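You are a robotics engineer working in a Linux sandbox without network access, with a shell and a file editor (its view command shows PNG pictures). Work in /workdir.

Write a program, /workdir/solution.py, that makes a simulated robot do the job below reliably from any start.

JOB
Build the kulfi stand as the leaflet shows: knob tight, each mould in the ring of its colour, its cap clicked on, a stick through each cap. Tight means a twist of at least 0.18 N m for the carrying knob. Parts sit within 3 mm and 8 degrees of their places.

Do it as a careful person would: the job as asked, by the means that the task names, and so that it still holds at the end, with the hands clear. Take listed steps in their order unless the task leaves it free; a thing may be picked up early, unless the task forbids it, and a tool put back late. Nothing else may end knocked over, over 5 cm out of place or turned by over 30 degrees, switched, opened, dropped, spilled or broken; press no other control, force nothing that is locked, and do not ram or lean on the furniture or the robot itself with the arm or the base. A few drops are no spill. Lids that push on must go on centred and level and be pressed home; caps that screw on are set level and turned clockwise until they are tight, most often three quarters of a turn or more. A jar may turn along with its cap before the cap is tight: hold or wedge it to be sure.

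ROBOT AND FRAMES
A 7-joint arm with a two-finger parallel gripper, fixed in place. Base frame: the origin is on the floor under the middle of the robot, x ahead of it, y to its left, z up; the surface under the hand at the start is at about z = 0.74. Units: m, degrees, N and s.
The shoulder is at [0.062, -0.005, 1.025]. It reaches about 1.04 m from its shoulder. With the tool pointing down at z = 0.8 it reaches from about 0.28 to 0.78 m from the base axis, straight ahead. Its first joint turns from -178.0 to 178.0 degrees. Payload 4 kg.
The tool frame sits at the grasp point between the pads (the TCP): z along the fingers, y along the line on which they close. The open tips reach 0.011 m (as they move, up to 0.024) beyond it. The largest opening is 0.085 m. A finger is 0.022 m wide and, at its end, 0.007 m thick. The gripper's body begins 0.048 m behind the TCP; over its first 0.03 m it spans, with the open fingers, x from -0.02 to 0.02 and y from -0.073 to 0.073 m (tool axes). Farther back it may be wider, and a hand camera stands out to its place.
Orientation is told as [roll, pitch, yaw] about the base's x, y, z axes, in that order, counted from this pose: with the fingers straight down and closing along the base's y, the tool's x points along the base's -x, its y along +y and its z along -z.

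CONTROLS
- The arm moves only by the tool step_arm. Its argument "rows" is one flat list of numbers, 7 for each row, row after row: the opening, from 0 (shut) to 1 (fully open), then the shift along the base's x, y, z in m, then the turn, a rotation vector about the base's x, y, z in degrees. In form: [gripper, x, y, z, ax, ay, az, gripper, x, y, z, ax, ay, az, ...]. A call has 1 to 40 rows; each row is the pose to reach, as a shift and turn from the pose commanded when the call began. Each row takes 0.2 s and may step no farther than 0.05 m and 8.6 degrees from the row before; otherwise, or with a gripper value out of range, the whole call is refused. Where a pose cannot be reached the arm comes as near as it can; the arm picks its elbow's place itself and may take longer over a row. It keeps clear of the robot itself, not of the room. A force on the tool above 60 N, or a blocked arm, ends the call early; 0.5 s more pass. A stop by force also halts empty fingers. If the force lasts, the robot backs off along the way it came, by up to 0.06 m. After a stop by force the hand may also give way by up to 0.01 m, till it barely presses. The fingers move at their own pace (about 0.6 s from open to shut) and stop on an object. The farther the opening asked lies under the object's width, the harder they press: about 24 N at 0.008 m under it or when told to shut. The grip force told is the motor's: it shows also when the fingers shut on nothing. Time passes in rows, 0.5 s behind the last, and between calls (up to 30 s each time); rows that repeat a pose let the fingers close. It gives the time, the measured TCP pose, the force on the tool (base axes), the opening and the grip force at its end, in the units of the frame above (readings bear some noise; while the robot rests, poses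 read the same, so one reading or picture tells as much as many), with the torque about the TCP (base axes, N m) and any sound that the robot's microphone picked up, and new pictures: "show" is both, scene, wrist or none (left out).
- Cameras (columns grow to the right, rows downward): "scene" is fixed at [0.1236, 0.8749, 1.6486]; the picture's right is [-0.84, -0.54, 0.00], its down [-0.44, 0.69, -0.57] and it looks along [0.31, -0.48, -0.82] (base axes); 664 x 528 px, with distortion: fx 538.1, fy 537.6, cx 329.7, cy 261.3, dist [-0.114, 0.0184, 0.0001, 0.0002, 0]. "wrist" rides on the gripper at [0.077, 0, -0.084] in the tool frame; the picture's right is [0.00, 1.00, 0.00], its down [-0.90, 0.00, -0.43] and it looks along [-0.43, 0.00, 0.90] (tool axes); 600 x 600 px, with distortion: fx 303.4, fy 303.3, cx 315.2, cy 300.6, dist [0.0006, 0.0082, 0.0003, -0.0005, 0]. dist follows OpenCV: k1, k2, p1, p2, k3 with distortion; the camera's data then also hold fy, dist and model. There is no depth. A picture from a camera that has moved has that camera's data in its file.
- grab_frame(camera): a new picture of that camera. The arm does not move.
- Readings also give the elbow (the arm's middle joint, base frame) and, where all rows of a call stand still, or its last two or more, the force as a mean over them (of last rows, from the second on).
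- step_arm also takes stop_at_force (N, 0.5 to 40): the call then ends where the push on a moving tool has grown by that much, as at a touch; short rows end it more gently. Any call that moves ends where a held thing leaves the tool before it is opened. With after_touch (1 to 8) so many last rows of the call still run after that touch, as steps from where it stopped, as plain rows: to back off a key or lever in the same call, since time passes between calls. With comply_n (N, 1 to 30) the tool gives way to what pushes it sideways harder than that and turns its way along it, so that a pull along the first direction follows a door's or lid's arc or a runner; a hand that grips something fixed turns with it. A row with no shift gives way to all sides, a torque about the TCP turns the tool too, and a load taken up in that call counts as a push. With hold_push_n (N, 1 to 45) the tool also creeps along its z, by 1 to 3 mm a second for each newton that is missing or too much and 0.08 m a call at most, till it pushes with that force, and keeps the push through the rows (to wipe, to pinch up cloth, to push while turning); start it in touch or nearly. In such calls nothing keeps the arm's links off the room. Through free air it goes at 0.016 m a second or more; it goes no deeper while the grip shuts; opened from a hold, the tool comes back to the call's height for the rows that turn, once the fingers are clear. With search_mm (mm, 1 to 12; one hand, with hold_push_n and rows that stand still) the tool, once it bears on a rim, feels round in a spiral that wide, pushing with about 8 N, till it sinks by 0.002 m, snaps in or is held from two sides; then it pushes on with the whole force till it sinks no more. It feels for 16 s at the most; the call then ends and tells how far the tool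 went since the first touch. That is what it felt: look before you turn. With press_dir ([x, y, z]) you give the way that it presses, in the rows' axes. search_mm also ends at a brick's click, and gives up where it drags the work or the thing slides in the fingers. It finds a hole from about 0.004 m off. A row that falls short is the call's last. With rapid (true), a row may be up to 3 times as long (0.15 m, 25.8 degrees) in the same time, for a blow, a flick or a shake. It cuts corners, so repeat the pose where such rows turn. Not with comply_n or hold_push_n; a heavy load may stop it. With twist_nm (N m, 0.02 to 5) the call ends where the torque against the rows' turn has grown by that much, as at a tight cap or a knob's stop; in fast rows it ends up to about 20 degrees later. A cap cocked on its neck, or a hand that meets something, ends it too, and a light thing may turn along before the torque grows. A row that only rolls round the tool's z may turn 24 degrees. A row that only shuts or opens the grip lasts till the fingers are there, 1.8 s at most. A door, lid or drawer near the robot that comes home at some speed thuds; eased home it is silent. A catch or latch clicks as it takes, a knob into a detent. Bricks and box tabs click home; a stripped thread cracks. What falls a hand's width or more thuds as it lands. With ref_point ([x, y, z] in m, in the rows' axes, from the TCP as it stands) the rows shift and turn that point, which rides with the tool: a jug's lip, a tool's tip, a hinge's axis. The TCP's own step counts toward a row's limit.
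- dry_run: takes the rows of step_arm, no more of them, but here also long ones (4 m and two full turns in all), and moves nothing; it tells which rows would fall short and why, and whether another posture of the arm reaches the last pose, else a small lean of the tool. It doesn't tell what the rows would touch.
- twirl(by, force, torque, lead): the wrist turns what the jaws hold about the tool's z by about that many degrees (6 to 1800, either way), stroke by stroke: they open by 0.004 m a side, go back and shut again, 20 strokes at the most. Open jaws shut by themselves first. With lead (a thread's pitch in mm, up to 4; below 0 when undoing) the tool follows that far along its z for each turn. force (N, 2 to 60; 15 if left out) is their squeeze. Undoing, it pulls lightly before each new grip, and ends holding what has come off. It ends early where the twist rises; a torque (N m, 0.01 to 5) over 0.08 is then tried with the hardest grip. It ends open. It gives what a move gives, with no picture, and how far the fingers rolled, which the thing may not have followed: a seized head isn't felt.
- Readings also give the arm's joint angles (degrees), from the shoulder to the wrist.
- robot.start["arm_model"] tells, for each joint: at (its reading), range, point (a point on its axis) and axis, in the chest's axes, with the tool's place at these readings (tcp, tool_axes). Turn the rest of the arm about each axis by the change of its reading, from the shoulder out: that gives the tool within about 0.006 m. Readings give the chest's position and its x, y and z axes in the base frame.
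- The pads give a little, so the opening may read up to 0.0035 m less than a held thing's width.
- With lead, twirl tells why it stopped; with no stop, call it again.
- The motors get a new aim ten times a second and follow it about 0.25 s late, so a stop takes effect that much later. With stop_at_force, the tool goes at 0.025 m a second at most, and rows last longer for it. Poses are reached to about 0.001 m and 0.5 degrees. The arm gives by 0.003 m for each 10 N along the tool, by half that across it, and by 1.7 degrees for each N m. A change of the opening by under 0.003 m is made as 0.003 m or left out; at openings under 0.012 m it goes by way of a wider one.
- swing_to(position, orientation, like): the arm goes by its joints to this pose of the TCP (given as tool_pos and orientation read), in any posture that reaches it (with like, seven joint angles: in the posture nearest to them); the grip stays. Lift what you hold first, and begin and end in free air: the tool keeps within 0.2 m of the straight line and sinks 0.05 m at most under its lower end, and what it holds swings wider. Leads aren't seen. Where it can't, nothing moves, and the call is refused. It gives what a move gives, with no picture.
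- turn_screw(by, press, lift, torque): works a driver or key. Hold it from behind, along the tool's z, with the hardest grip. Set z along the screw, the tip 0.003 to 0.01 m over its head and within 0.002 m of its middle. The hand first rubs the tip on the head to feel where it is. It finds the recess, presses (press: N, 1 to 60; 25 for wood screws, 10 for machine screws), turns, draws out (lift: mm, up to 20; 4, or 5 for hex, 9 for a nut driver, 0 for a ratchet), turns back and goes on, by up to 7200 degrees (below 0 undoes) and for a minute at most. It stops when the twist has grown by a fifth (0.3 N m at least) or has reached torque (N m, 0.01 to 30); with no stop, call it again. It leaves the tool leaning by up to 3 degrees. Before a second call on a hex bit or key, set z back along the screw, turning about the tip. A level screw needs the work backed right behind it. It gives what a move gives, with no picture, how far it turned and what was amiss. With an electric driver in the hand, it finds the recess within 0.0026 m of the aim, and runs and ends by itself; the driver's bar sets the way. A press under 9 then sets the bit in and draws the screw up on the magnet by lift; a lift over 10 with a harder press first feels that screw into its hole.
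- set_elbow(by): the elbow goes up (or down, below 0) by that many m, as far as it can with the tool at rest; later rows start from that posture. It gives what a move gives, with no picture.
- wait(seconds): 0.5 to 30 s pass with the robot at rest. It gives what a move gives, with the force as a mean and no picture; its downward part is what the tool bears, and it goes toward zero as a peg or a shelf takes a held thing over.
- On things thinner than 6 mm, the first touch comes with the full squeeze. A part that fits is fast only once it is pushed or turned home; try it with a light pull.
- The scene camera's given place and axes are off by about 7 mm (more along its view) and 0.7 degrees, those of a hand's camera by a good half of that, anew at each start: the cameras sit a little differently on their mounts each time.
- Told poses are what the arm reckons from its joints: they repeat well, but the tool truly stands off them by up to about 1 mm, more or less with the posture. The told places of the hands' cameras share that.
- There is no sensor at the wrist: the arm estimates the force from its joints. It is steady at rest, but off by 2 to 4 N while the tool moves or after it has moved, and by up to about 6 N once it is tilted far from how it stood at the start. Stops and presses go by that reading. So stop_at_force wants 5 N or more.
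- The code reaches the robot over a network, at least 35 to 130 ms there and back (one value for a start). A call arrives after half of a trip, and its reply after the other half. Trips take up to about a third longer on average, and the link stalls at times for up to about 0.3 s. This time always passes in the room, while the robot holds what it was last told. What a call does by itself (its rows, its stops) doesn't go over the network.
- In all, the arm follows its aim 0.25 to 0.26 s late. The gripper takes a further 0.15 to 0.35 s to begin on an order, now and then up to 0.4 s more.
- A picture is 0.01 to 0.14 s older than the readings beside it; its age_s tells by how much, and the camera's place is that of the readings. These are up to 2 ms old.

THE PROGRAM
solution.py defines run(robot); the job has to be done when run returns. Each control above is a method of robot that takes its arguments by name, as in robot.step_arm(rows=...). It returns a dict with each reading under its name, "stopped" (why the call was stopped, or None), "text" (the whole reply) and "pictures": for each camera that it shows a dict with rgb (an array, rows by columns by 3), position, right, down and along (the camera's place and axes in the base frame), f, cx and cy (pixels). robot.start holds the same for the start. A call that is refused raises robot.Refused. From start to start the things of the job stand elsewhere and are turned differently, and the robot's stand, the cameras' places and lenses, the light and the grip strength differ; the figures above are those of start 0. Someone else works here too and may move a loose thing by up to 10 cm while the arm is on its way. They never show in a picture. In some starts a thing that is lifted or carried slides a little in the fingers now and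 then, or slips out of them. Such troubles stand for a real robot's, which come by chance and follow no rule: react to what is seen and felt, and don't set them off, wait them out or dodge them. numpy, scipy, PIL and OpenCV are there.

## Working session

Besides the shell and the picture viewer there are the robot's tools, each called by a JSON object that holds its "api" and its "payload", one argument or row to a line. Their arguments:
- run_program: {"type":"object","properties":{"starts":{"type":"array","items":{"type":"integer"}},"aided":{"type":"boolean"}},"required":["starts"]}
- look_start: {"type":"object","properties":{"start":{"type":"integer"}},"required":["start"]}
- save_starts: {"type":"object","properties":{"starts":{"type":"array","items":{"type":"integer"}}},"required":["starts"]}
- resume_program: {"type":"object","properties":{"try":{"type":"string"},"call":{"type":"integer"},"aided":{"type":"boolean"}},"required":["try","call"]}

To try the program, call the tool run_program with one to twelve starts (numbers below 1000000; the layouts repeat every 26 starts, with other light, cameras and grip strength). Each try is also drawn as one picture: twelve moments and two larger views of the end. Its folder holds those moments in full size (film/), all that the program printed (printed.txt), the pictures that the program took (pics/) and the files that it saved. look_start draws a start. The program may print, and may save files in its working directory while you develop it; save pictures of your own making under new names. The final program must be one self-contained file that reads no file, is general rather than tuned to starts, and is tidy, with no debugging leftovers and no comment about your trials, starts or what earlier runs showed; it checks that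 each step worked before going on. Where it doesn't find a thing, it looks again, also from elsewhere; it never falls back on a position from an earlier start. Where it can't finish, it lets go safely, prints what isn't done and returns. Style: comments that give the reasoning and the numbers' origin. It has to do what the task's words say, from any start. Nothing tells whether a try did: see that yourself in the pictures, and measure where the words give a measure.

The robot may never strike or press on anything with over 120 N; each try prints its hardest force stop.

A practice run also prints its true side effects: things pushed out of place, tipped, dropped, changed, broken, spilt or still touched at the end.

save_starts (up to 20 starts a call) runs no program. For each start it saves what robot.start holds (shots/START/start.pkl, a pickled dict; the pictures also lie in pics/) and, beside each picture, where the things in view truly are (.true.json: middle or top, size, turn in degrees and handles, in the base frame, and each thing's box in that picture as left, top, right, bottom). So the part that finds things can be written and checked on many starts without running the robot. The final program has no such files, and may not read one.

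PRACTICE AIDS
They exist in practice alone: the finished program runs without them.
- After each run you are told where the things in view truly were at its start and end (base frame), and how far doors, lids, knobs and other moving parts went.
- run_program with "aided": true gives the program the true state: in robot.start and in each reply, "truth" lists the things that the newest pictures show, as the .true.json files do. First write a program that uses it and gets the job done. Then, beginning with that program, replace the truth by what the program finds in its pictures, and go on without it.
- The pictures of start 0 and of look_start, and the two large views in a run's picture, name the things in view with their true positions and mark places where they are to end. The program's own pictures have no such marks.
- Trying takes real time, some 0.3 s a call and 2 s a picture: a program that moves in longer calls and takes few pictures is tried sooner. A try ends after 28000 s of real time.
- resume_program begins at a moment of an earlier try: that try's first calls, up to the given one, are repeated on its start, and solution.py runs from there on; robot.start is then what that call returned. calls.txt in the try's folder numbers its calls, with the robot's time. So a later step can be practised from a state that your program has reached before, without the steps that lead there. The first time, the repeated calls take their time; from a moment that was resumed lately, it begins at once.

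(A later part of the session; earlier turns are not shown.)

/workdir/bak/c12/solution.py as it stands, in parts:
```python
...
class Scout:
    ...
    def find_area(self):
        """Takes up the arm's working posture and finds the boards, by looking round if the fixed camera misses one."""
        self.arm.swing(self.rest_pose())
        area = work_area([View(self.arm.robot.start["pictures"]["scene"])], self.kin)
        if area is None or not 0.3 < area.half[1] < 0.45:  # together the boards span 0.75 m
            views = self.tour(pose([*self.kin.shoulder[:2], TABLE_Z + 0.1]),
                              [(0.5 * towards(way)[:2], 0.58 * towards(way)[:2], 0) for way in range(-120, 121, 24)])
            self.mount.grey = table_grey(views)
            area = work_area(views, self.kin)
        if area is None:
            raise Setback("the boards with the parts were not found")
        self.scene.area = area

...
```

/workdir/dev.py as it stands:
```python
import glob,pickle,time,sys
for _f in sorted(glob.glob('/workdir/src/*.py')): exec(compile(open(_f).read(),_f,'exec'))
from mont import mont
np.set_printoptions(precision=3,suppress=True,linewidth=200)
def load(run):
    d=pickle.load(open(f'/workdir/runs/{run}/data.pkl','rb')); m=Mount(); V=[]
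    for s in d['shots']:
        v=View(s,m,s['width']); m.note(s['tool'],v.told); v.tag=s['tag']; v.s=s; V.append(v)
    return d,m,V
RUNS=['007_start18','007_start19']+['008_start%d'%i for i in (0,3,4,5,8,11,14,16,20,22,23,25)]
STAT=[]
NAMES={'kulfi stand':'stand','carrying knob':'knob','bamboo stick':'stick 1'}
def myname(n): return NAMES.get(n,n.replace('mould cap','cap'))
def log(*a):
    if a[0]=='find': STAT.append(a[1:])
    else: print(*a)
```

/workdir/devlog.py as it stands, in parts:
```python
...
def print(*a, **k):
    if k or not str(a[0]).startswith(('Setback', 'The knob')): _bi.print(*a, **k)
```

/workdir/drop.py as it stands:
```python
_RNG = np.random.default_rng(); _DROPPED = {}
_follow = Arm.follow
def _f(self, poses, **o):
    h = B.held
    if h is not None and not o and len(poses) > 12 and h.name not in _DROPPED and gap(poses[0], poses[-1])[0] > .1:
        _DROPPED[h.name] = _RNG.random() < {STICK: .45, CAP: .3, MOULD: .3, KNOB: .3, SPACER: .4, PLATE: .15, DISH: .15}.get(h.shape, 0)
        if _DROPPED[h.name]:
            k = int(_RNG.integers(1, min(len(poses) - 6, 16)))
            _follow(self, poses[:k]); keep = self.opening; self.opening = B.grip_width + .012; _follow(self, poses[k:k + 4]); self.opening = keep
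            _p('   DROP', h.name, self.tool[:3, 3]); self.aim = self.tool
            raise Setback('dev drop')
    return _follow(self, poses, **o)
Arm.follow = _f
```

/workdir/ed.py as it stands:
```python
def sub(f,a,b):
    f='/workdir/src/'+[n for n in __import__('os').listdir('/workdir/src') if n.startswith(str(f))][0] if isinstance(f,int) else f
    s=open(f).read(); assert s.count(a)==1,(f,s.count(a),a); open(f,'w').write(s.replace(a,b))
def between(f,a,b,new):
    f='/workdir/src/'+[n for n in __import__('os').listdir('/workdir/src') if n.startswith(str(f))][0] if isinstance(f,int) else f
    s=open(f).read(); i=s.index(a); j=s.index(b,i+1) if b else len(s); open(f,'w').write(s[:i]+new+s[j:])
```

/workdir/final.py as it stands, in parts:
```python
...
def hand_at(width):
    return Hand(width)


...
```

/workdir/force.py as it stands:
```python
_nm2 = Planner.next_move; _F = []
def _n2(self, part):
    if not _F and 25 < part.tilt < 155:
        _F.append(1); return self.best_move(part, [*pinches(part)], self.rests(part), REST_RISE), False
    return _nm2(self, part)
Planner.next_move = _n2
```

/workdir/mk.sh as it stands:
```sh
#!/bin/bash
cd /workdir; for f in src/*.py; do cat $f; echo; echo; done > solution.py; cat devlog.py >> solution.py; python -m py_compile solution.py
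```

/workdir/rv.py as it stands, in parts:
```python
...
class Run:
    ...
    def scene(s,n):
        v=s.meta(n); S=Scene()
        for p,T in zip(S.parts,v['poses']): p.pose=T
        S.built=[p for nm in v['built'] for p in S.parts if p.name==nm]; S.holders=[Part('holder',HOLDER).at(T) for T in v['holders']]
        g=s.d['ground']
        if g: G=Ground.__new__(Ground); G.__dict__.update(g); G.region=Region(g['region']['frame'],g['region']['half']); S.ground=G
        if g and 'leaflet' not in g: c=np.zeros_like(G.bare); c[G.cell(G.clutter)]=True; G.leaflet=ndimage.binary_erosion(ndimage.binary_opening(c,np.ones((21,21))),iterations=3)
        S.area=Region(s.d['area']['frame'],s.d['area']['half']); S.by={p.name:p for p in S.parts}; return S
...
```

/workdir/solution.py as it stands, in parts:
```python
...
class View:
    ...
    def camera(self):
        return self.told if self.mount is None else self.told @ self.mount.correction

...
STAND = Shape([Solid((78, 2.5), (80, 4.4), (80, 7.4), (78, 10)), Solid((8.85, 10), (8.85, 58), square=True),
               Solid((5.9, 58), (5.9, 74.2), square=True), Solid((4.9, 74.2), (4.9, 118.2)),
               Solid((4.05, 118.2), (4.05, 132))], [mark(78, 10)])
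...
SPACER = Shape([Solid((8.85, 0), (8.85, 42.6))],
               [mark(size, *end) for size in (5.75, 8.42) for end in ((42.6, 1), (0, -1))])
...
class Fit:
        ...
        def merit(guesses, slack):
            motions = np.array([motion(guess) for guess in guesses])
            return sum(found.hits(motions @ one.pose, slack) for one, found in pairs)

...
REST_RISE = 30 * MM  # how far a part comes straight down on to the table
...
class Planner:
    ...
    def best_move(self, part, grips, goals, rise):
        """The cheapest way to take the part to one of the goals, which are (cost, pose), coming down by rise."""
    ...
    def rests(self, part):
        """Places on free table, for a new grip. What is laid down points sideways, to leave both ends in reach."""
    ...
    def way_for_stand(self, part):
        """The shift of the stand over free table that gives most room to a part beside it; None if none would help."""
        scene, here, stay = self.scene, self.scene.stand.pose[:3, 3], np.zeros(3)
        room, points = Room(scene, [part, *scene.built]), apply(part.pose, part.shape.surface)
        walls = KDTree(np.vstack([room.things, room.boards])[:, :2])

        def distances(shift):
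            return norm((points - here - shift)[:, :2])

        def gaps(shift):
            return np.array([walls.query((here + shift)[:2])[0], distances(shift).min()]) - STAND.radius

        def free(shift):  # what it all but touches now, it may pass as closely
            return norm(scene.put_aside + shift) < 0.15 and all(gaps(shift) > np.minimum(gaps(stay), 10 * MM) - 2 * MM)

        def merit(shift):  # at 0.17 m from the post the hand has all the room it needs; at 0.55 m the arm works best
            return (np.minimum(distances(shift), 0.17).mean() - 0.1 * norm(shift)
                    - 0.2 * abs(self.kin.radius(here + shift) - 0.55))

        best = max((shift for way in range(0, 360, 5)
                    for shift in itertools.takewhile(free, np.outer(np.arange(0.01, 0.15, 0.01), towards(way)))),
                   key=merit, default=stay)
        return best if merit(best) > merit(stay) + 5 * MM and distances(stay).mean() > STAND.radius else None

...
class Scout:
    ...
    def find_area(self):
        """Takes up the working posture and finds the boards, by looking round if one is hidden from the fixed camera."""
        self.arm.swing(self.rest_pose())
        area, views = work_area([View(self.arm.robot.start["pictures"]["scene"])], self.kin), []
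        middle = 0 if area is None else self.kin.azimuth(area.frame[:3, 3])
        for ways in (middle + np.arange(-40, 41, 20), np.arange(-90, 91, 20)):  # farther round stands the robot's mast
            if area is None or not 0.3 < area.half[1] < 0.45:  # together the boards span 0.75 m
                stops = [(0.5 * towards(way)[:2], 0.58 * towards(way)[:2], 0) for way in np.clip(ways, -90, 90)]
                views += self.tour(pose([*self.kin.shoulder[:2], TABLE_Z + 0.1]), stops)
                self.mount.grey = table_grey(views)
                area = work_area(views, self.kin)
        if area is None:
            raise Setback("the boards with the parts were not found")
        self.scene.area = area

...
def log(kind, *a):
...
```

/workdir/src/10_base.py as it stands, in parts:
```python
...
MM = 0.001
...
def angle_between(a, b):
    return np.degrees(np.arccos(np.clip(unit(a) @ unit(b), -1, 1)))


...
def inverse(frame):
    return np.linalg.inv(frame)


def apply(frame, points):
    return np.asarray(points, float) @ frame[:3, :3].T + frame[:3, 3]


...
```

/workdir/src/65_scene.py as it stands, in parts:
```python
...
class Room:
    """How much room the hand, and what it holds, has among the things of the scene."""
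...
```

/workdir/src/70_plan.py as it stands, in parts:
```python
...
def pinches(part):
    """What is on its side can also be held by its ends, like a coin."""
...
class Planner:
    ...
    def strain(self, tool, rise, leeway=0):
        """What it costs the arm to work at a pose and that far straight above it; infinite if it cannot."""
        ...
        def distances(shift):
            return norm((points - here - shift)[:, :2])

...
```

```bash
cd /workdir; cut -c1-150 runs/049_start94/log.txt | grep -v "grounded\|stand pic" | tail -n +18 | sed -E 's/F \[[^]]*\]//; s/ +/ /g' | awk 'NR<=70' 
```

```text
 333.9 call 28 stopped in row 13: FORCE
 333.9 lowered -5.0 [-0.38 0.78 7.57] 
 341.8 z 165.3 T [0.49 0.19 0.35] w 41.6 stroke 96 -96 -0.01
 350.7 call 37 stopped in row 7: the torque grew by the amount asked
 354.2 z 165.4 T [-0.21 0.28 0.31] w 41.6 stroke 144 -40 -0.08
 362.0 z 165.7 T [0.26 0.29 0.25] w 41.2 stroke 200 -96 0.02
 372.9 call 49 stopped in row 13: the torque grew by the amount asked
 376.2 z 164.8 T [0.37 0.06 0.26] w 41.6 stroke 304 -96 0.04
 390.6 z 164.7 T [ 0.14 -0.1 0.12] w 41.6 stroke 408 -96 -0.05
 404.5 z 164.2 T [0.3 0.21 0.31] w 41.6 stroke 512 -96 -0.01
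 418.7 z 163.2 T [0.23 0.07 0.27] w 41.6 stroke 616 -96 0.03
 432.5 z 163.6 T [0.24 0.2 0.24] w 41.6 stroke 720 -96 0.01
 441.1 call 84 stopped in row 5: the torque grew by the amount asked
 445.1 z 163.3 T [-0.1 0.15 0.2 ] w 41.6 stroke 752 -24 0.0
 453.5 z 163.2 T [0.19 0.35 0.19] w 41.6 stroke 824 -96 0.05
 467.6 z 162.5 T [0.17 0.27 0.26] w 41.6 stroke 928 -96 0.0
 477.1 call 103 stopped in row 9: the torque grew by the amount asked
 481.0 z 161.9 T [0.09 0.33 0.32] w 41.6 stroke 992 -56 0.0
 488.2 z 162.3 T [0.05 0.12 0.18] w 41.6 stroke 1032 -96 -0.07
 502.5 z 161.9 T [0.29 0.26 0.25] w 41.6 stroke 1136 -96 -0.04
 512.3 call 122 stopped in row 10: the torque grew by the amount asked
 516.2 z 161.4 T [0.28 0.3 0.24] w 41.6 stroke 1208 -64 -0.01
 523.7 z 161.9 T [0.25 0.11 0.29] w 41.6 stroke 1240 -96 -0.06
 534.2 call 134 stopped in row 13: the torque grew by the amount asked
 537.4 z 158.7 T [ 0.28 -0.23 0.13] w 41.6 stroke 1344 -96 0.1
 547.8 z 160.6 T [0.19 0.34 0.12] w 41.6 stroke 1352 0 0.03
 557.0 z 160.5 T [0.02 0.07 0.2 ] w 41.6 stroke 1448 -96 0.04
 567.5 call 152 stopped in row 13: the torque grew by the amount asked
 571.1 z 160.5 T [0.46 0.11 0.29] w 41.6 stroke 1552 -96 0.02
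 581.2 call 159 stopped in row 13: the torque grew by the amount asked
 584.5 z 160.8 T [0.21 0.05 0.12] w 41.6 stroke 1648 -88 0.02
 598.0 z 160.0 T [0.19 0.2 0.2 ] w 41.6 stroke 1752 -96 -0.02
 611.5 z 159.9 T [0.26 0.18 0.23] w 41.6 stroke 1856 -96 -0.02
 625.9 z 159.3 T [0.12 0.24 0.23] w 41.6 stroke 1960 -96 0.04
 639.7 z 158.4 T [ 0.37 -0.05 0.38] w 41.6 stroke 2064 -96 -0.03
 648.1 call 194 stopped in row 4: the torque grew by the amount asked
 651.6 z 159.2 T [0.2 0.07 0.11] w 41.6 stroke 2088 -16 0.04
 656.5 call 199 stopped in row 10: the torque grew by the amount asked
 660.0 z 158.2 T [0.24 0.24 0.26] w 41.6 stroke 2152 -80 0.36
 665.7 z 158.7 T [0.12 0.11 0.18] w 41.6 stroke 2160 -88 0.47
 671.0 z 155.6 T [0.36 0.23 0.3 ] w 41.6 stroke 2168 -96 0.57
 681.2 z 158.2 T [0.04 0.11 0.15] w 41.6 stroke 2176 0 0.55
 685.6 placed pic 8 [-0.3 0.3 -0.1 0. 0. 0. ] sup 0.75/0.75 seen 1.0 err [-0.2 -0.3 -0.7] tilt 0.0/0 0.5
 691.4 END calls 221 pics 8 cpu 6
```

```bash
cd /workdir && grep -H "== spacer\|DROP spacer" runs/036_start7[57]/log.txt runs/034_start71/log.txt runs/043*/log.txt | grep -A2 DROP | cut -c1-120 | head -24
```

```text
runs/036_start75/log.txt: 261.4    DROP spacer tube [0.58 0.03 0.94]
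runs/036_start75/log.txt: 280.4 == spacer tube final cost 4.5 slant 30 w 18/32 tcp [-15.   0.  48.] call 109
runs/036_start75/log.txt: 313.9 == spacer tube final cost 7.8 slant 68 w 18/32 tcp [-18.   0.  32.] call 113
--
runs/034_start71/log.txt: 213.0    DROP spacer tube [0.56 0.21 0.94]
runs/034_start71/log.txt: 232.3 == spacer tube final cost inf  call 85
runs/034_start71/log.txt: 296.3 == spacer tube final cost inf  call 103
--
runs/043_start88/log.txt: 228.2    DROP spacer tube [0.57 0.01 0.94]
runs/043_start88/log.txt: 247.8 == spacer tube final cost 2.2 slant -12 w 18/32 tcp [ 2.  0. 40.] call 92
runs/043_start89/log.txt: 192.6 == spacer tube final cost 1.8 slant 8 w 18/32 tcp [-1.  0. 40.] call 64
```

```bash
cd /workdir && export OMP_NUM_THREADS=1 OPENBLAS_NUM_THREADS=1 && python res3.py '036_start75:109:!spacer tube:4' && cat force.py >> solution.py
```

```text
036_start75 resume at call 109
```

{"api": "resume_program", "payload": {
  "try": "036_start75",
  "call": 109,
  "aided": true
}}

```text
start 75: the program ran to its end; ended at 458 s after 64 calls; force stops 0; side effects: none; picture: runs/050_start75/film.png
truly, at the start (base frame, m): kulfi stand middle [0.667, 0.211, 0.806], turned -91.0 degrees; drip dish middle [0.705, 0.405, 0.759], turned -90.0 degrees; holder plate middle [0.491, 0.455, 0.767], turned -50.0 degrees; spacer tube middle [0.504, -0.051, 0.771], turned 84.0 degrees; red mould middle [0.677, -0.123, 0.786], turned 132.0 degrees; bamboo stick middle [0.53, 0.057, 0.812], turned -90.0 degrees; yellow mould middle [0.741, 0.089, 0.786], turned -169.0 degrees; bamboo stick middle [0.53, 0.022, 0.812], turned -90.0 degrees; green mould middle [0.792, -0.181, 0.758], turned 123.0 degrees; bamboo stick middle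 [0.53, -0.013, 0.812], turned -90.0 degrees; blue mould middle [0.715, -0.013, 0.786], turned -90.0 degrees; bamboo stick middle [0.53, -0.048, 0.812], turned -90.0 degrees; carrying knob middle [0.412, -0.002, 0.756], turned -83.0 degrees; red mould cap middle [0.604, 0.062, 0.76], turned 107.0 degrees; yellow mould cap middle [0.782, -0.056, 0.75], turned 125.0 degrees; green mould cap middle [0.63, -0.013, 0.76], turned -90.0 degrees
truly, at the end (base frame, m): kulfi stand middle [0.66, 0.211, 0.806], turned -104.0 degrees; drip dish middle [0.66, 0.211, 0.759], turned -104.0 degrees; holder plate middle [0.66, 0.211, 0.807], turned -105.0 degrees; spacer tube middle [0.66, 0.212, 0.838], turned -48.0 degrees; red mould middle [0.677, -0.123, 0.786], turned 132.0 degrees; bamboo stick middle [0.53, 0.057, 0.812], turned -90.0 degrees; yellow mould middle [0.741, 0.089, 0.786], turned -169.0 degrees; bamboo stick middle [0.53, 0.022, 0.812], turned -90.0 degrees; green mould middle [0.792, -0.181, 0.758], turned 123.0 degrees; bamboo stick middle [0.53, -0.013, 0.813], turned -97.0 degrees; blue mould middle [0.715, -0.013, 0.786], turned -90.0 degrees; bamboo stick middle [0.53, -0.048, 0.812], turned -90.0 degrees; carrying knob middle [0.412, -0.002, 0.756], turned -83.0 degrees; red mould cap middle [0.604, 0.062, 0.76], turned 107.0 degrees; yellow mould cap middle [0.782, -0.056, 0.75], turned 125.0 degrees; green mould cap middle [0.63, -0.013, 0.76], turned -90.0 degrees
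Not done: knob, blue mould, green mould, yellow mould, red mould, blue cap, green cap, yellow cap, red cap, stick for the blue cap, stick for the green cap, stick for the yellow cap, stick for the red cap.
```

```bash
cd /workdir; for r in 050; do cut -c1-130 $(ls -d runs/$r*)/log.txt | grep -v "grounded\|stand pic" | head -22; echo; done
```

```text
 281.3    around spacer tube F [ 0.2 -0.9  1. ]
 295.9 find spacer tube [0.29 0.74 0.99 3.54] [557. -55. 759.] err [0.5 0.1 0.8] tilt 90.0/90 pic 4
 295.9 == spacer tube REST cost inf  call 9
 295.9    astray F [ 0.4  0.1 -0.2]
 324.5    z 112.3 F [ 2.  -0.4  1.1] T [ 0.06  0.26 -0.07] w 9.9 stand gripped [ 0.32 -0.21 -0.2 ]
 327.1    z 124.1 F [ -0.4  -1.1 -13.2] T [ 0.09  0.05 -0.1 ] w 9.9 stand lifted [ 0.12  0.19 11.6 ]
 331.3    z 124.7 F [  2.6  -2.5 -11.9] T [ 0.4   0.26 -0.02] w 9.9 stand carried [-86.68 -23.51  12.2 ] [-86.93 -23.29   0.  ]
 333.6    z 113.5 F [  0.6  -2.8 -10.3] T [ 0.39  0.12 -0.13] w 9.9 stand down [-86.58 -23.11   1.  ]
 339.3    TRUTH moved kulfi stand [0.667, 0.211, 0.806] [0.579, 0.188, 0.806] 0 pic 6
 339.3    TRUTH moved drip dish [0.668, 0.211, 0.759] [0.58, 0.188, 0.759] 0 pic 6
 339.3    TRUTH moved holder plate [0.667, 0.211, 0.807] [0.58, 0.188, 0.807] 1 pic 6
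 339.3    around spacer tube F [ 2.3 -1.8 -1.4]
 359.4 find spacer tube [0.34 0.77 0.99 3.59] [558. -55. 759.] err [0.6 0.3 0.5] tilt 90.0/90 pic 10
 359.4 == spacer tube final cost 6.7 slant 52 w 18/24 tcp [-17.   0.  36.] call 32
 392.3    close pic 11 [ 0.1 -0.6  0.   0.   0.  -0. ] sup 0.64/0.64 seen 0.8 err [ 0.7 -0.3  0.6] tilt 90.0/90 0.97
 394.6    close pic 12 [ 0.1 -0.7  0.5  0.   0.   0.1] sup 0.66/0.67 seen 1.6 err [ 0.8 -1.   1. ] tilt 90.0/90 0.98
 397.1    at grasp [-0.19 -0.31  0.22] F [ 2.9 -2.4  1.6]
 398.5    closed 16.5 27.0 F [ 3.  -2.3  1.5]
 398.5    lift 0 [0. 0. 2.] F [ 3.  -2.3  1.5]
 410.5    held pic 13 [ 0.   0.   0.3 -0.  -0.7  0. ] sup 0.68/0.78 seen 0.5 err [-0.1 -0.5  1.4] tilt 0.7/179
 413.2    held pic 14 [-0.   0.   0.2  0.  -0.6  0. ] sup 0.67/0.74 seen 0.5 err [ 0.  -0.1  1.6] tilt 0.4/179
 416.7    lowered 45.4 [-0.17  0.52 45.46] F [ 2.7 -1.5  1.4]
```

```bash
cd /workdir && export OMP_NUM_THREADS=1 OPENBLAS_NUM_THREADS=1; cut -c1-150 runs/050_start75/log.txt | tail -16; cat > t80.py <<'E'
from rv import *
R=Run('050_start75')
print([(v['n'],[t['turn'] if 'turn' in t else list(t) for t in v['truth'] if t['name']=='kulfi stand']) for v in R.d['views'] if v['n']<1000 and v['truth']])
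S=R.scene(1009); p=S.by['spacer tube']; P=Planner(S,R.K); room=Room(S,[p],p); print(p.pose)
for tool,w,starts in pinches(p):
    out=[]
    for c,s in starts:
        T=s@tool; lean=angle_between(T[:3,2],-Z)
        if lean<62:
            d=hand_at(w+6*MM).distances(apply(inverse(T),room.things))
            out.append('%.0f:%.1f(b%d) s%.1f'%(lean,d.min()*1000,d.argmin(),P.strain(T,.045)))
    print(out)
E
python t80.py
```

```text
 413.2    stand pic 14 [-0.  -0.2  0.6  0.   0.   0.1] sup 0.83/0.83 seen 1.0 err [-0.1 -0.2  0.6] tilt 0.0/0
 416.7    lowered 45.4 [-0.17  0.52 45.46] F [ 2.7 -1.5  1.4]
 422.2    call 46 stopped in row 24: FORCE
 422.2    lowered -5.0 [ 0.23 -0.28  2.16] F [ 3.3 -0.2  3.7]
 426.4    stand pic 15 [ 0.1 -0.2  0.7  0.   0.  -0.2] sup 0.79/0.79 seen 1.5 err [ 0.1 -0.3  0.7] tilt 0.0/0
 426.4    placed pic 15 [-0.2 -0.3  0.   0.   0.   0. ] sup 0.81/0.73 seen 0.9 err [-0.1 -0.6  0.1] tilt 0.0/179 0.3
 431.8    stand pic 16 [ 0.1  0.1 -0.1  0.   0.   0.3] sup 0.81/0.81 seen 1.8 err [ 0.1 -0.2 -0.1] tilt 0.0/0
 437.4    z 115.1 F [2.7 0.2 2. ] T [-0.12  0.24 -0.01] w 16.5 stand gripped [-0.33  0.49 -0.11]
 439.3    z 126.8 F [ 0.8 -2.2 -0.2] T [ 0.26  0.12 -0.17] w 16.5 stand lifted [-0.13  0.29 11.59]
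 443.7    z 126.6 F [-8.8 -3.6  1.6] T [ 0.18  0.05 -0.13] w 16.5 stand carried [82.97 24.59 11.39] [88.22 23.55 -0.  ]
 446.2    z 115.6 F [-3.2 -3.5  3.4] T [ 0.17  0.31 -0.01] w 16.5 stand down [80.67 24.09  0.39]
 451.4    TRUTH moved kulfi stand [0.579, 0.188, 0.806] [0.66, 0.211, 0.806] 0 pic 17
 451.4    TRUTH moved drip dish [0.58, 0.188, 0.759] [0.66, 0.211, 0.759] 0 pic 17
 451.4    TRUTH moved holder plate [0.58, 0.188, 0.807] [0.66, 0.211, 0.807] 0 pic 17
 451.4    stand pic 17 [ -2.3  -1.   -0.    0.    0.  -14.4] sup 0.82/0.25 seen 1.8 err [-0.2  0.4 -0. ] tilt 0.0/0
 458.0 END calls 63 pics 17 cpu 38
[(1, [['name', 'centre', 'size', 'yaw', 'tilt', 'foot_top_z']]), (2, [['name', 'centre', 'size', 'yaw', 'tilt', 'foot_top_z']]), (3, [['name', 'centre', 'size', 'yaw', 'tilt', 'foot_top_z']]), (4, [['name', 'centre', 'size', 'yaw', 'tilt', 'foot_top_z']]), (5, [['name', 'centre', 'size', 'yaw', 'tilt', 'foot_top_z']]), (6, [['name', 'centre', 'size', 'yaw', 'tilt', 'foot_top_z']]), (7, [['name', 'centre', 'size', 'yaw', 'tilt', 'foot_top_z']]), (8, [['name', 'centre', 'size', 'yaw', 'tilt', 'foot_top_z']]), (9, [['name', 'centre', 'size', 'yaw', 'tilt', 'foot_top_z']]), (10, [['name', 'centre', 'size', 'yaw', 'tilt', 'foot_top_z']]), (11, [['name', 'centre', 'size', 'yaw', 'tilt', 'foot_top_z']]), (12, [['name', 'centre', 'size', 'yaw', 'tilt', 'foot_top_z']]), (13, [['name', 'centre', 'size', 'yaw', 'tilt', 'foot_top_z']]), (14, [['name', 'centre', 'size', 'yaw', 'tilt', 'foot_top_z']]), (15, [['name', 'centre', 'size', 'yaw', 'tilt', 'foot_top_z']]), (16, [['name', 'centre', 'size', 'yaw', 'tilt', 'foot_top_z']]), (17, [['name', 'centre', 'size', 'yaw', 'tilt', 'foot_top_z']])]Traceback (most recent call last):
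  File "/workdir/t80.py", line 4, in <module>
    S=R.scene(1009); p=S.by['spacer tube']; P=Planner(S,R.K); room=Room(S,[p],p); print(p.pose)
  File "/workdir/rv.py", line 12, in scene
    v=s.meta(n); S=Scene()
  File "/workdir/rv.py", line 6, in meta
    def meta(s,n): return [v for v in s.d['views'] if v['n']==n][0]
                          ~~~~~~~~~~~~~~~~~~~~~~~~~~~~~~~~~~~~~~^^^
IndexError: list index out of range
```

```bash
cd /workdir && export OMP_NUM_THREADS=1 OPENBLAS_NUM_THREADS=1; cat > e.py <<'E'
from ed import *
sub(70,"        return best if merit(best) > merit(stay) + 5 * MM and distances(stay).mean() > STAND.radius else None","        return best if merit(best) > merit(stay) + 5 * MM and STAND.radius < distances(stay).mean() < 0.17 else None")
sub(80,'"""Takes up the working posture and finds the boards, by looking round if one is hidden from the fixed camera."""','"""Takes up the arm\'s working posture and finds the boards, by looking round if the fixed camera misses one."""')
E
python e.py; cat > force.py <<'E'
_nm2 = Planner.next_move; _F = []
def _n2(self, part):
    if not _F and 25 < part.tilt < 155 and part.shape is SPACER:
        _F.append(1); m = self.best_move(part, [*pinches(part)], self.rests(part), REST_RISE)
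        if m.cost < 10: return m, False
    return _nm2(self, part)
Planner.next_move = _n2
E
awk 'length>120{print FILENAME": "FNR}' src/*.py; rm -rf bak/c17; cp -r src bak/c17; ./mk.sh; sed 's/SPACER: .4/SPACER: .6/; s/STICK: .45/STICK: .3/' drop.py >> solution.py; cat force.py >> solution.py; python -m py_compile solution.py
```

```text
(no output)
```

{"api": "run_program", "payload": {
  "starts": [89,97,98,99,100,101,102,103],
  "aided": true
}}

```text
start 89: the program ran to its end; ended at 1660 s after 742 calls; force stops 0; side effects: none; picture: runs/051_start89/film.png
truly, at the start (base frame, m): kulfi stand middle [0.668, 0.367, 0.806], turned -90.0 degrees; drip dish middle [0.757, 0.557, 0.759], turned -90.0 degrees; holder plate middle [0.55, 0.682, 0.767], turned -69.0 degrees; spacer tube middle [0.547, 0.042, 0.771], turned 121.0 degrees; red mould middle [0.762, 0.05, 0.786], turned -93.0 degrees; bamboo stick middle [0.584, 0.2, 0.812], turned -93.0 degrees; yellow mould middle [0.739, 0.197, 0.786], turned 109.0 degrees; bamboo stick middle [0.583, 0.165, 0.812], turned -93.0 degrees; green mould middle [0.793, -0.026, 0.786], turned 177.0 degrees; bamboo stick middle [0.581, 0.13, 0.812], turned -93.0 degrees; blue mould middle [0.765, 0.12, 0.786], turned -93.0 degrees; bamboo stick middle [0.579, 0.095, 0.812], turned -93.0 degrees; carrying knob middle [0.581, -0.032, 0.766], turned -136.0 degrees; red mould cap middle [0.635, 0.22, 0.76], turned 47.0 degrees; yellow mould cap middle [0.688, -0.045, 0.76], turned -100.0 degrees; green mould cap middle [0.681, 0.125, 0.76], turned -93.0 degrees
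truly, at the end (base frame, m): kulfi stand middle [0.667, 0.367, 0.806], turned -90.0 degrees; drip dish middle [0.667, 0.367, 0.759], turned -90.0 degrees; holder plate middle [0.667, 0.367, 0.807], turned -90.0 degrees; spacer tube middle [0.668, 0.367, 0.838], turned 133.0 degrees; red mould middle [0.632, 0.403, 0.79], turned -112.0 degrees; bamboo stick middle [0.703, 0.404, 0.82], turned -54.0 degrees; yellow mould middle [0.632, 0.332, 0.79], turned 167.0 degrees; bamboo stick middle [0.704, 0.332, 0.821], turned -113.0 degrees; green mould middle [0.703, 0.332, 0.79], turned -66.0 degrees; bamboo stick middle [0.631, 0.403, 0.821], turned -28.0 degrees; blue mould middle [0.703, 0.404, 0.79], turned -98.0 degrees; bamboo stick middle [0.632, 0.331, 0.82], turned -58.0 degrees; carrying knob middle [0.667, 0.367, 0.876], turned -118.0 degrees; red mould cap middle [0.632, 0.403, 0.827], turned 38.0 degrees; yellow mould cap middle [0.632, 0.332, 0.827], turned -92.0 degrees; green mould cap middle [0.703, 0.332, 0.827], turned -129.0 degrees
The kulfi stand is built.

start 97: the program ran to its end; ended at 1294 s after 562 calls; force stops 0; side effects: none; picture: runs/051_start97/film.png
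truly, at the start (base frame, m): kulfi stand middle [0.583, 0.304, 0.806], turned -96.0 degrees; drip dish middle [0.707, 0.515, 0.759], turned -91.0 degrees; holder plate middle [0.509, 0.614, 0.767], turned -24.0 degrees; spacer tube middle [0.498, 0.063, 0.771], turned 49.0 degrees; red mould middle [0.715, 0.017, 0.786], turned -90.0 degrees; bamboo stick middle [0.53, 0.157, 0.812], turned -90.0 degrees; yellow mould middle [0.715, 0.157, 0.786], turned -90.0 degrees; bamboo stick middle [0.53, 0.122, 0.812], turned -90.0 degrees; green mould middle [0.802, -0.022, 0.776], turned 112.0 degrees; bamboo stick middle [0.53, 0.087, 0.812], turned -90.0 degrees; blue mould middle [0.715, 0.087, 0.786], turned -90.0 degrees; bamboo stick middle [0.53, 0.052, 0.812], turned -90.0 degrees; carrying knob middle [0.548, -0.171, 0.756], turned 151.0 degrees; red mould cap middle [0.579, 0.161, 0.76], turned 42.0 degrees; yellow mould cap middle [0.671, -0.085, 0.76], turned -5.0 degrees; green mould cap middle [0.63, 0.087, 0.76], turned -90.0 degrees
truly, at the end (base frame, m): kulfi stand middle [0.583, 0.304, 0.806], turned -96.0 degrees; drip dish middle [0.583, 0.304, 0.759], turned -96.0 degrees; holder plate middle [0.583, 0.303, 0.807], turned -96.0 degrees; spacer tube middle [0.583, 0.304, 0.838], turned 36.0 degrees; red mould middle [0.551, 0.343, 0.79], turned -127.0 degrees; bamboo stick middle [0.622, 0.336, 0.82], turned -30.0 degrees; yellow mould middle [0.543, 0.272, 0.79], turned -61.0 degrees; bamboo stick middle [0.542, 0.272, 0.82], turned -41.0 degrees; green mould middle [0.614, 0.264, 0.79], turned -146.0 degrees; bamboo stick middle [0.551, 0.343, 0.82], turned 134.0 degrees; blue mould middle [0.622, 0.336, 0.79], turned -100.0 degrees; bamboo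 stick middle [0.615, 0.263, 0.82], turned 134.0 degrees; carrying knob middle [0.583, 0.304, 0.876], turned 3.0 degrees; red mould cap middle [0.551, 0.343, 0.827], turned 15.0 degrees; yellow mould cap middle [0.543, 0.272, 0.827], turned 53.0 degrees; green mould cap middle [0.614, 0.264, 0.827], turned -137.0 degrees
The kulfi stand is built.

start 98: the program ran to its end; ended at 1732 s after 720 calls; force stops 0; side effects: none; picture: runs/051_start98/film.png
truly, at the start (base frame, m): kulfi stand middle [0.362, -0.567, 0.806], turned -175.0 degrees; drip dish middle [0.556, -0.651, 0.759], turned 179.0 degrees; holder plate middle [0.568, -0.466, 0.767], turned -11.0 degrees; spacer tube middle [0.057, -0.48, 0.771], turned -180.0 degrees; red mould middle [0.01, -0.627, 0.786], turned 54.0 degrees; bamboo stick middle [0.207, -0.48, 0.812], turned 180.0 degrees; yellow mould middle [0.207, -0.665, 0.786], turned -180.0 degrees; bamboo stick middle [0.172, -0.48, 0.812], turned -180.0 degrees; green mould middle [-0.024, -0.748, 0.776], turned 92.0 degrees; bamboo stick middle [0.137, -0.48, 0.812], turned 180.0 degrees; blue mould middle [0.137, -0.665, 0.786], turned -180.0 degrees; bamboo stick middle [0.102, -0.48, 0.812], turned -180.0 degrees; carrying knob middle [0.199, -0.435, 0.766], turned 56.0 degrees; red mould cap middle [0.227, -0.599, 0.76], turned 107.0 degrees; yellow mould cap middle [0.07, -0.725, 0.755], turned -84.0 degrees; green mould cap middle [0.137, -0.58, 0.76], turned 180.0 degrees
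truly, at the end (base frame, m): kulfi stand middle [0.362, -0.567, 0.806], turned -175.0 degrees; drip dish middle [0.362, -0.567, 0.759], turned -85.0 degrees; holder plate middle [0.362, -0.566, 0.807], turned -174.0 degrees; spacer tube middle [0.362, -0.566, 0.838], turned -41.0 degrees; red mould middle [0.395, -0.527, 0.79], turned 29.0 degrees; bamboo stick middle [0.402, -0.599, 0.82], turned -23.0 degrees; yellow mould middle [0.323, -0.533, 0.79], turned -159.0 degrees; bamboo stick middle [0.328, -0.606, 0.82], turned -102.0 degrees; green mould middle [0.329, -0.606, 0.79], turned -151.0 degrees; bamboo stick middle [0.323, -0.532, 0.82], turned -150.0 degrees; blue mould middle [0.402, -0.6, 0.79], turned 171.0 degrees; bamboo stick middle [0.395, -0.527, 0.82], turned 34.0 degrees; carrying knob middle [0.362, -0.567, 0.876], turned 70.0 degrees; red mould cap middle [0.395, -0.527, 0.827], turned 42.0 degrees; yellow mould cap middle [0.323, -0.533, 0.827], turned -38.0 degrees; green mould cap middle [0.329, -0.606, 0.827], turned -85.0 degrees
The kulfi stand is built.

start 99: the program ran to its end; ended at 1650 s after 790 calls; force stops 0; side effects: none; picture: runs/051_start99/film.png
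truly, at the start (base frame, m): kulfi stand middle [0.354, -0.565, 0.806], turned 174.0 degrees; drip dish middle [0.556, -0.649, 0.759], turned -179.0 degrees; holder plate middle [0.66, -0.447, 0.766], turned 108.0 degrees; spacer tube middle [0.191, -0.53, 0.771], turned -44.0 degrees; red mould middle [0.067, -0.665, 0.786], turned 180.0 degrees; bamboo stick middle [0.207, -0.48, 0.812], turned 180.0 degrees; yellow mould middle [0.059, -0.503, 0.786], turned -20.0 degrees; bamboo stick middle [0.172, -0.48, 0.812], turned -180.0 degrees; green mould middle [0.043, -0.732, 0.776], turned -90.0 degrees; bamboo stick middle [0.137, -0.48, 0.812], turned 180.0 degrees; blue mould middle [0.137, -0.665, 0.786], turned 180.0 degrees; bamboo stick middle [0.102, -0.48, 0.812], turned -180.0 degrees; carrying knob middle [0.166, -0.338, 0.756], turned 27.0 degrees; red mould cap middle [0.207, -0.58, 0.76], turned 180.0 degrees; yellow mould cap middle [-0.018, -0.591, 0.76], turned 102.0 degrees; green mould cap middle [0.137, -0.58, 0.76], turned 180.0 degrees
truly, at the end (base frame, m): kulfi stand middle [0.355, -0.565, 0.806], turned 174.0 degrees; drip dish middle [0.355, -0.565, 0.759], turned -96.0 degrees; holder plate middle [0.355, -0.564, 0.807], turned 174.0 degrees; spacer tube middle [0.354, -0.565, 0.838], turned -27.0 degrees; red mould middle [0.394, -0.532, 0.79], turned 144.0 degrees; bamboo stick middle [0.315, -0.597, 0.821], turned -147.0 degrees; yellow mould middle [0.322, -0.524, 0.79], turned 9.0 degrees; bamboo stick middle [0.394, -0.532, 0.821], turned 124.0 degrees; green mould middle [0.316, -0.597, 0.79], turned -100.0 degrees; bamboo stick middle [0.388, -0.603, 0.82], turned -107.0 degrees; blue mould middle [0.388, -0.603, 0.79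], turned 158.0 degrees; bamboo stick middle [0.322, -0.523, 0.821], turned -131.0 degrees; carrying knob middle [0.355, -0.565, 0.876], turned 175.0 degrees; red mould cap middle [0.394, -0.532, 0.827], turned 144.0 degrees; yellow mould cap middle [0.322, -0.524, 0.827], turned 164.0 degrees; green mould cap middle [0.316, -0.597, 0.827], turned -97.0 degrees
The kulfi stand is built.

start 100: the program ran to its end; ended at 1542 s after 634 calls; force stops 0; side effects: none; picture: runs/051_start100/film.png
truly, at the start (base frame, m): kulfi stand middle [0.73, 0.157, 0.806], turned -88.0 degrees; drip dish middle [0.755, 0.355, 0.759], turned -90.0 degrees; holder plate middle [0.546, 0.418, 0.767], turned 119.0 degrees; spacer tube middle [0.63, -0.155, 0.771], turned -58.0 degrees; red mould middle [0.737, -0.144, 0.786], turned 89.0 degrees; bamboo stick middle [0.58, 0.007, 0.812], turned -90.0 degrees; yellow mould middle [0.765, 0.007, 0.786], turned -90.0 degrees; bamboo stick middle [0.58, -0.028, 0.812], turned -90.0 degrees; green mould middle [0.819, -0.211, 0.776], turned -98.0 degrees; bamboo stick middle [0.58, -0.063, 0.812], turned -90.0 degrees; blue mould middle [0.765, -0.063, 0.786], turned -90.0 degrees; bamboo stick middle [0.58, -0.098, 0.812], turned -90.0 degrees; carrying knob middle [0.528, -0.219, 0.766], turned -164.0 degrees; red mould cap middle [0.68, 0.007, 0.76], turned -90.0 degrees; yellow mould cap middle [0.713, -0.248, 0.759], turned 179.0 degrees; green mould cap middle [0.68, -0.063, 0.76], turned -90.0 degrees
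truly, at the end (base frame, m): kulfi stand middle [0.729, 0.156, 0.806], turned -88.0 degrees; drip dish middle [0.729, 0.156, 0.759], turned 2.0 degrees; holder plate middle [0.729, 0.156, 0.807], turned -88.0 degrees; spacer tube middle [0.729, 0.155, 0.838], turned -136.0 degrees; red mould middle [0.693, 0.19, 0.79], turned 135.0 degrees; bamboo stick middle [0.693, 0.118, 0.821], turned -78.0 degrees; yellow mould middle [0.694, 0.119, 0.79], turned -53.0 degrees; bamboo stick middle [0.693, 0.191, 0.82], turned -107.0 degrees; green mould middle [0.767, 0.121, 0.79], turned 5.0 degrees; bamboo stick middle [0.763, 0.193, 0.821], turned 12.0 degrees; blue mould middle [0.763, 0.193, 0.79], turned -85.0 degrees; bamboo stick middle [0.767, 0.121, 0.82], turned -84.0 degrees; carrying knob middle [0.729, 0.156, 0.876], turned -89.0 degrees; red mould cap middle [0.693, 0.19, 0.827], turned -108.0 degrees; yellow mould cap middle [0.694, 0.119, 0.827], turned -133.0 degrees; green mould cap middle [0.767, 0.121, 0.827], turned 74.0 degrees
The kulfi stand is built.

start 101: the program ran to its end; ended at 1956 s after 855 calls; force stops 0; side effects: none; picture: runs/051_start101/film.png
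truly, at the start (base frame, m): kulfi stand middle [0.667, 0.211, 0.806], turned -91.0 degrees; drip dish middle [0.705, 0.405, 0.759], turned -90.0 degrees; holder plate middle [0.491, 0.455, 0.767], turned -50.0 degrees; spacer tube middle [0.504, -0.051, 0.771], turned 84.0 degrees; red mould middle [0.677, -0.123, 0.786], turned 132.0 degrees; bamboo stick middle [0.53, 0.057, 0.812], turned -90.0 degrees; yellow mould middle [0.741, 0.089, 0.786], turned -169.0 degrees; bamboo stick middle [0.53, 0.022, 0.812], turned -90.0 degrees; green mould middle [0.792, -0.181, 0.758], turned 123.0 degrees; bamboo stick middle [0.53, -0.013, 0.812], turned -90.0 degrees; blue mould middle [0.715, -0.013, 0.786], turned -90.0 degrees; bamboo stick middle [0.53, -0.048, 0.812], turned -90.0 degrees; carrying knob middle [0.412, -0.002, 0.756], turned -83.0 degrees; red mould cap middle [0.604, 0.062, 0.76], turned 107.0 degrees; yellow mould cap middle [0.782, -0.056, 0.75], turned 125.0 degrees; green mould cap middle [0.63, -0.013, 0.76], turned -90.0 degrees
truly, at the end (base frame, m): kulfi stand middle [0.667, 0.211, 0.806], turned -92.0 degrees; drip dish middle [0.667, 0.211, 0.759], turned -93.0 degrees; holder plate middle [0.667, 0.211, 0.807], turned -92.0 degrees; spacer tube middle [0.667, 0.211, 0.838], turned 38.0 degrees; red mould middle [0.632, 0.248, 0.79], turned 115.0 degrees; bamboo stick middle [0.703, 0.245, 0.82], turned 24.0 degrees; yellow mould middle [0.63, 0.177, 0.79], turned -159.0 degrees; bamboo stick middle [0.632, 0.249, 0.821], turned -162.0 degrees; green mould middle [0.701, 0.173, 0.79], turned -81.0 degrees; bamboo stick middle [0.701, 0.173, 0.82], turned 89.0 degrees; blue mould middle [0.704, 0.245, 0.79], turned 40.0 degrees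; bamboo stick middle [0.63, 0.176, 0.821], turned -145.0 degrees; carrying knob middle [0.667, 0.211, 0.876], turned 171.0 degrees; red mould cap middle [0.632, 0.248, 0.827], turned 86.0 degrees; yellow mould cap middle [0.63, 0.177, 0.827], turned 168.0 degrees; green mould cap middle [0.701, 0.173, 0.827], turned -112.0 degrees
The kulfi stand is built.

start 102: the program ran to its end; ended at 1624 s after 777 calls; force stops 0; side effects: none; picture: runs/051_start102/film.png
truly, at the start (base frame, m): kulfi stand middle [0.36, -0.635, 0.806], turned 180.0 degrees; drip dish middle [0.554, -0.694, 0.759], turned -178.0 degrees; holder plate middle [0.623, -0.503, 0.767], turned -161.0 degrees; spacer tube middle [0.09, -0.578, 0.771], turned -143.0 degrees; red mould middle [0.067, -0.715, 0.786], turned -180.0 degrees; bamboo stick middle [0.207, -0.53, 0.812], turned 180.0 degrees; yellow mould middle [0.207, -0.715, 0.786], turned -180.0 degrees; bamboo stick middle [0.172, -0.53, 0.812], turned -180.0 degrees; green mould middle [-0.02, -0.635, 0.786], turned -131.0 degrees; bamboo stick middle [0.137, -0.53, 0.812], turned 180.0 degrees; blue mould middle [0.137, -0.715, 0.786], turned -180.0 degrees; bamboo stick middle [0.102, -0.53, 0.812], turned -180.0 degrees; carrying knob middle [-0.013, -0.496, 0.766], turned -175.0 degrees; red mould cap middle [0.231, -0.613, 0.76], turned -120.0 degrees; yellow mould cap middle [-0.022, -0.79, 0.75], turned 44.0 degrees; green mould cap middle [0.149, -0.642, 0.76], turned -121.0 degrees
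truly, at the end (base frame, m): kulfi stand middle [0.359, -0.629, 0.806], turned 175.0 degrees; drip dish middle [0.359, -0.629, 0.759], turned -95.0 degrees; holder plate middle [0.359, -0.629, 0.807], turned 175.0 degrees; spacer tube middle [0.359, -0.629, 0.838], turned -10.0 degrees; red mould middle [0.398, -0.596, 0.79], turned 157.0 degrees; bamboo stick middle [0.32, -0.661, 0.821], turned -179.0 degrees; yellow mould middle [0.326, -0.591, 0.79], turned -160.0 degrees; bamboo stick middle [0.392, -0.669, 0.82], turned 139.0 degrees; green mould middle [0.32, -0.662, 0.79], turned -131.0 degrees; bamboo stick middle [0.326, -0.591, 0.82], turned -165.0 degrees; blue mould middle [0.392, -0.668, 0.79], turned 170.0 degrees; bamboo stick middle [0.397, -0.597, 0.821], turned 53.0 degrees; carrying knob middle [0.359, -0.629, 0.876], turned -80.0 degrees; red mould cap middle [0.398, -0.596, 0.827], turned 152.0 degrees; yellow mould cap middle [0.326, -0.591, 0.827], turned 99.0 degrees; green mould cap middle [0.32, -0.662, 0.827], turned -150.0 degrees
The kulfi stand is built.

start 103: the program ran to its end; ended at 1468 s after 667 calls; force stops 0; side effects: none; picture: runs/051_start103/film.png
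truly, at the start (base frame, m): kulfi stand middle [0.694, 0.113, 0.806], turned -87.0 degrees; drip dish middle [0.743, 0.306, 0.759], turned -90.0 degrees; holder plate middle [0.529, 0.455, 0.765], turned -153.0 degrees; spacer tube middle [0.613, -0.166, 0.771], turned -102.0 degrees; red mould middle [0.765, -0.183, 0.786], turned -90.0 degrees; bamboo stick middle [0.58, -0.043, 0.812], turned -90.0 degrees; yellow mould middle [0.678, -0.225, 0.786], turned -157.0 degrees; bamboo stick middle [0.58, -0.078, 0.812], turned -90.0 degrees; green mould middle [0.69, -0.329, 0.758], turned 177.0 degrees; bamboo stick middle [0.58, -0.113, 0.812], turned -90.0 degrees; blue mould middle [0.765, -0.113, 0.786], turned -90.0 degrees; bamboo stick middle [0.58, -0.148, 0.812], turned -90.0 degrees; carrying knob middle [0.453, -0.043, 0.756], turned 146.0 degrees; red mould cap middle [0.68, -0.043, 0.76], turned -90.0 degrees; yellow mould cap middle [0.829, -0.248, 0.755], turned -85.0 degrees; green mould cap middle [0.68, -0.113, 0.76], turned -90.0 degrees
truly, at the end (base frame, m): kulfi stand middle [0.693, 0.112, 0.806], turned -89.0 degrees; drip dish middle [0.693, 0.112, 0.759], turned 91.0 degrees; holder plate middle [0.693, 0.112, 0.807], turned -89.0 degrees; spacer tube middle [0.694, 0.112, 0.838], turned -107.0 degrees; red mould middle [0.656, 0.148, 0.79], turned -95.0 degrees; bamboo stick middle [0.655, 0.148, 0.82], turned -159.0 degrees; yellow mould middle [0.658, 0.075, 0.79], turned -111.0 degrees; bamboo stick middle [0.731, 0.078, 0.82], turned -53.0 degrees; green mould middle [0.73, 0.077, 0.79], turned 1.0 degrees; bamboo stick middle [0.729, 0.148, 0.821], turned 41.0 degrees; blue mould middle [0.729, 0.149, 0.79], turned 165.0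 degrees; bamboo stick middle [0.658, 0.075, 0.82], turned -64.0 degrees; carrying knob middle [0.693, 0.112, 0.876], turned 19.0 degrees; red mould cap middle [0.656, 0.148, 0.827], turned -99.0 degrees; yellow mould cap middle [0.658, 0.075, 0.827], turned -9.0 degrees; green mould cap middle [0.73, 0.077, 0.827], turned -143.0 degrees
The kulfi stand is built.
```

```bash
cd /workdir && export OMP_NUM_THREADS=1 OPENBLAS_NUM_THREADS=1 && cat fin.py && python fin.py; python chk.py; awk 'length>120' solution.py | wc -l; grep -c "log(" solution.py; python -m py_compile solution.py && wc solution.py
```

```text
"""Builds the final solution.py: src without the log calls."""
import glob,re,sys
files=sorted(glob.glob('src/*.py'))
txt=''
for f in files:
    s=open(f).read().rstrip('\n')+'\n'
    txt+=s+('' if '05_' in f else '\n\n')
lines=[l for l in txt.rstrip('\n').split('\n') if not re.match(r"\s+log\(",l) and 'near.other, far.other' not in l]
open(sys.argv[1] if len(sys.argv)>1 else 'solution.py','w').write('\n'.join(lines)+'\n')
unused global run
0
0
  2637  17343 137349 solution.py
```

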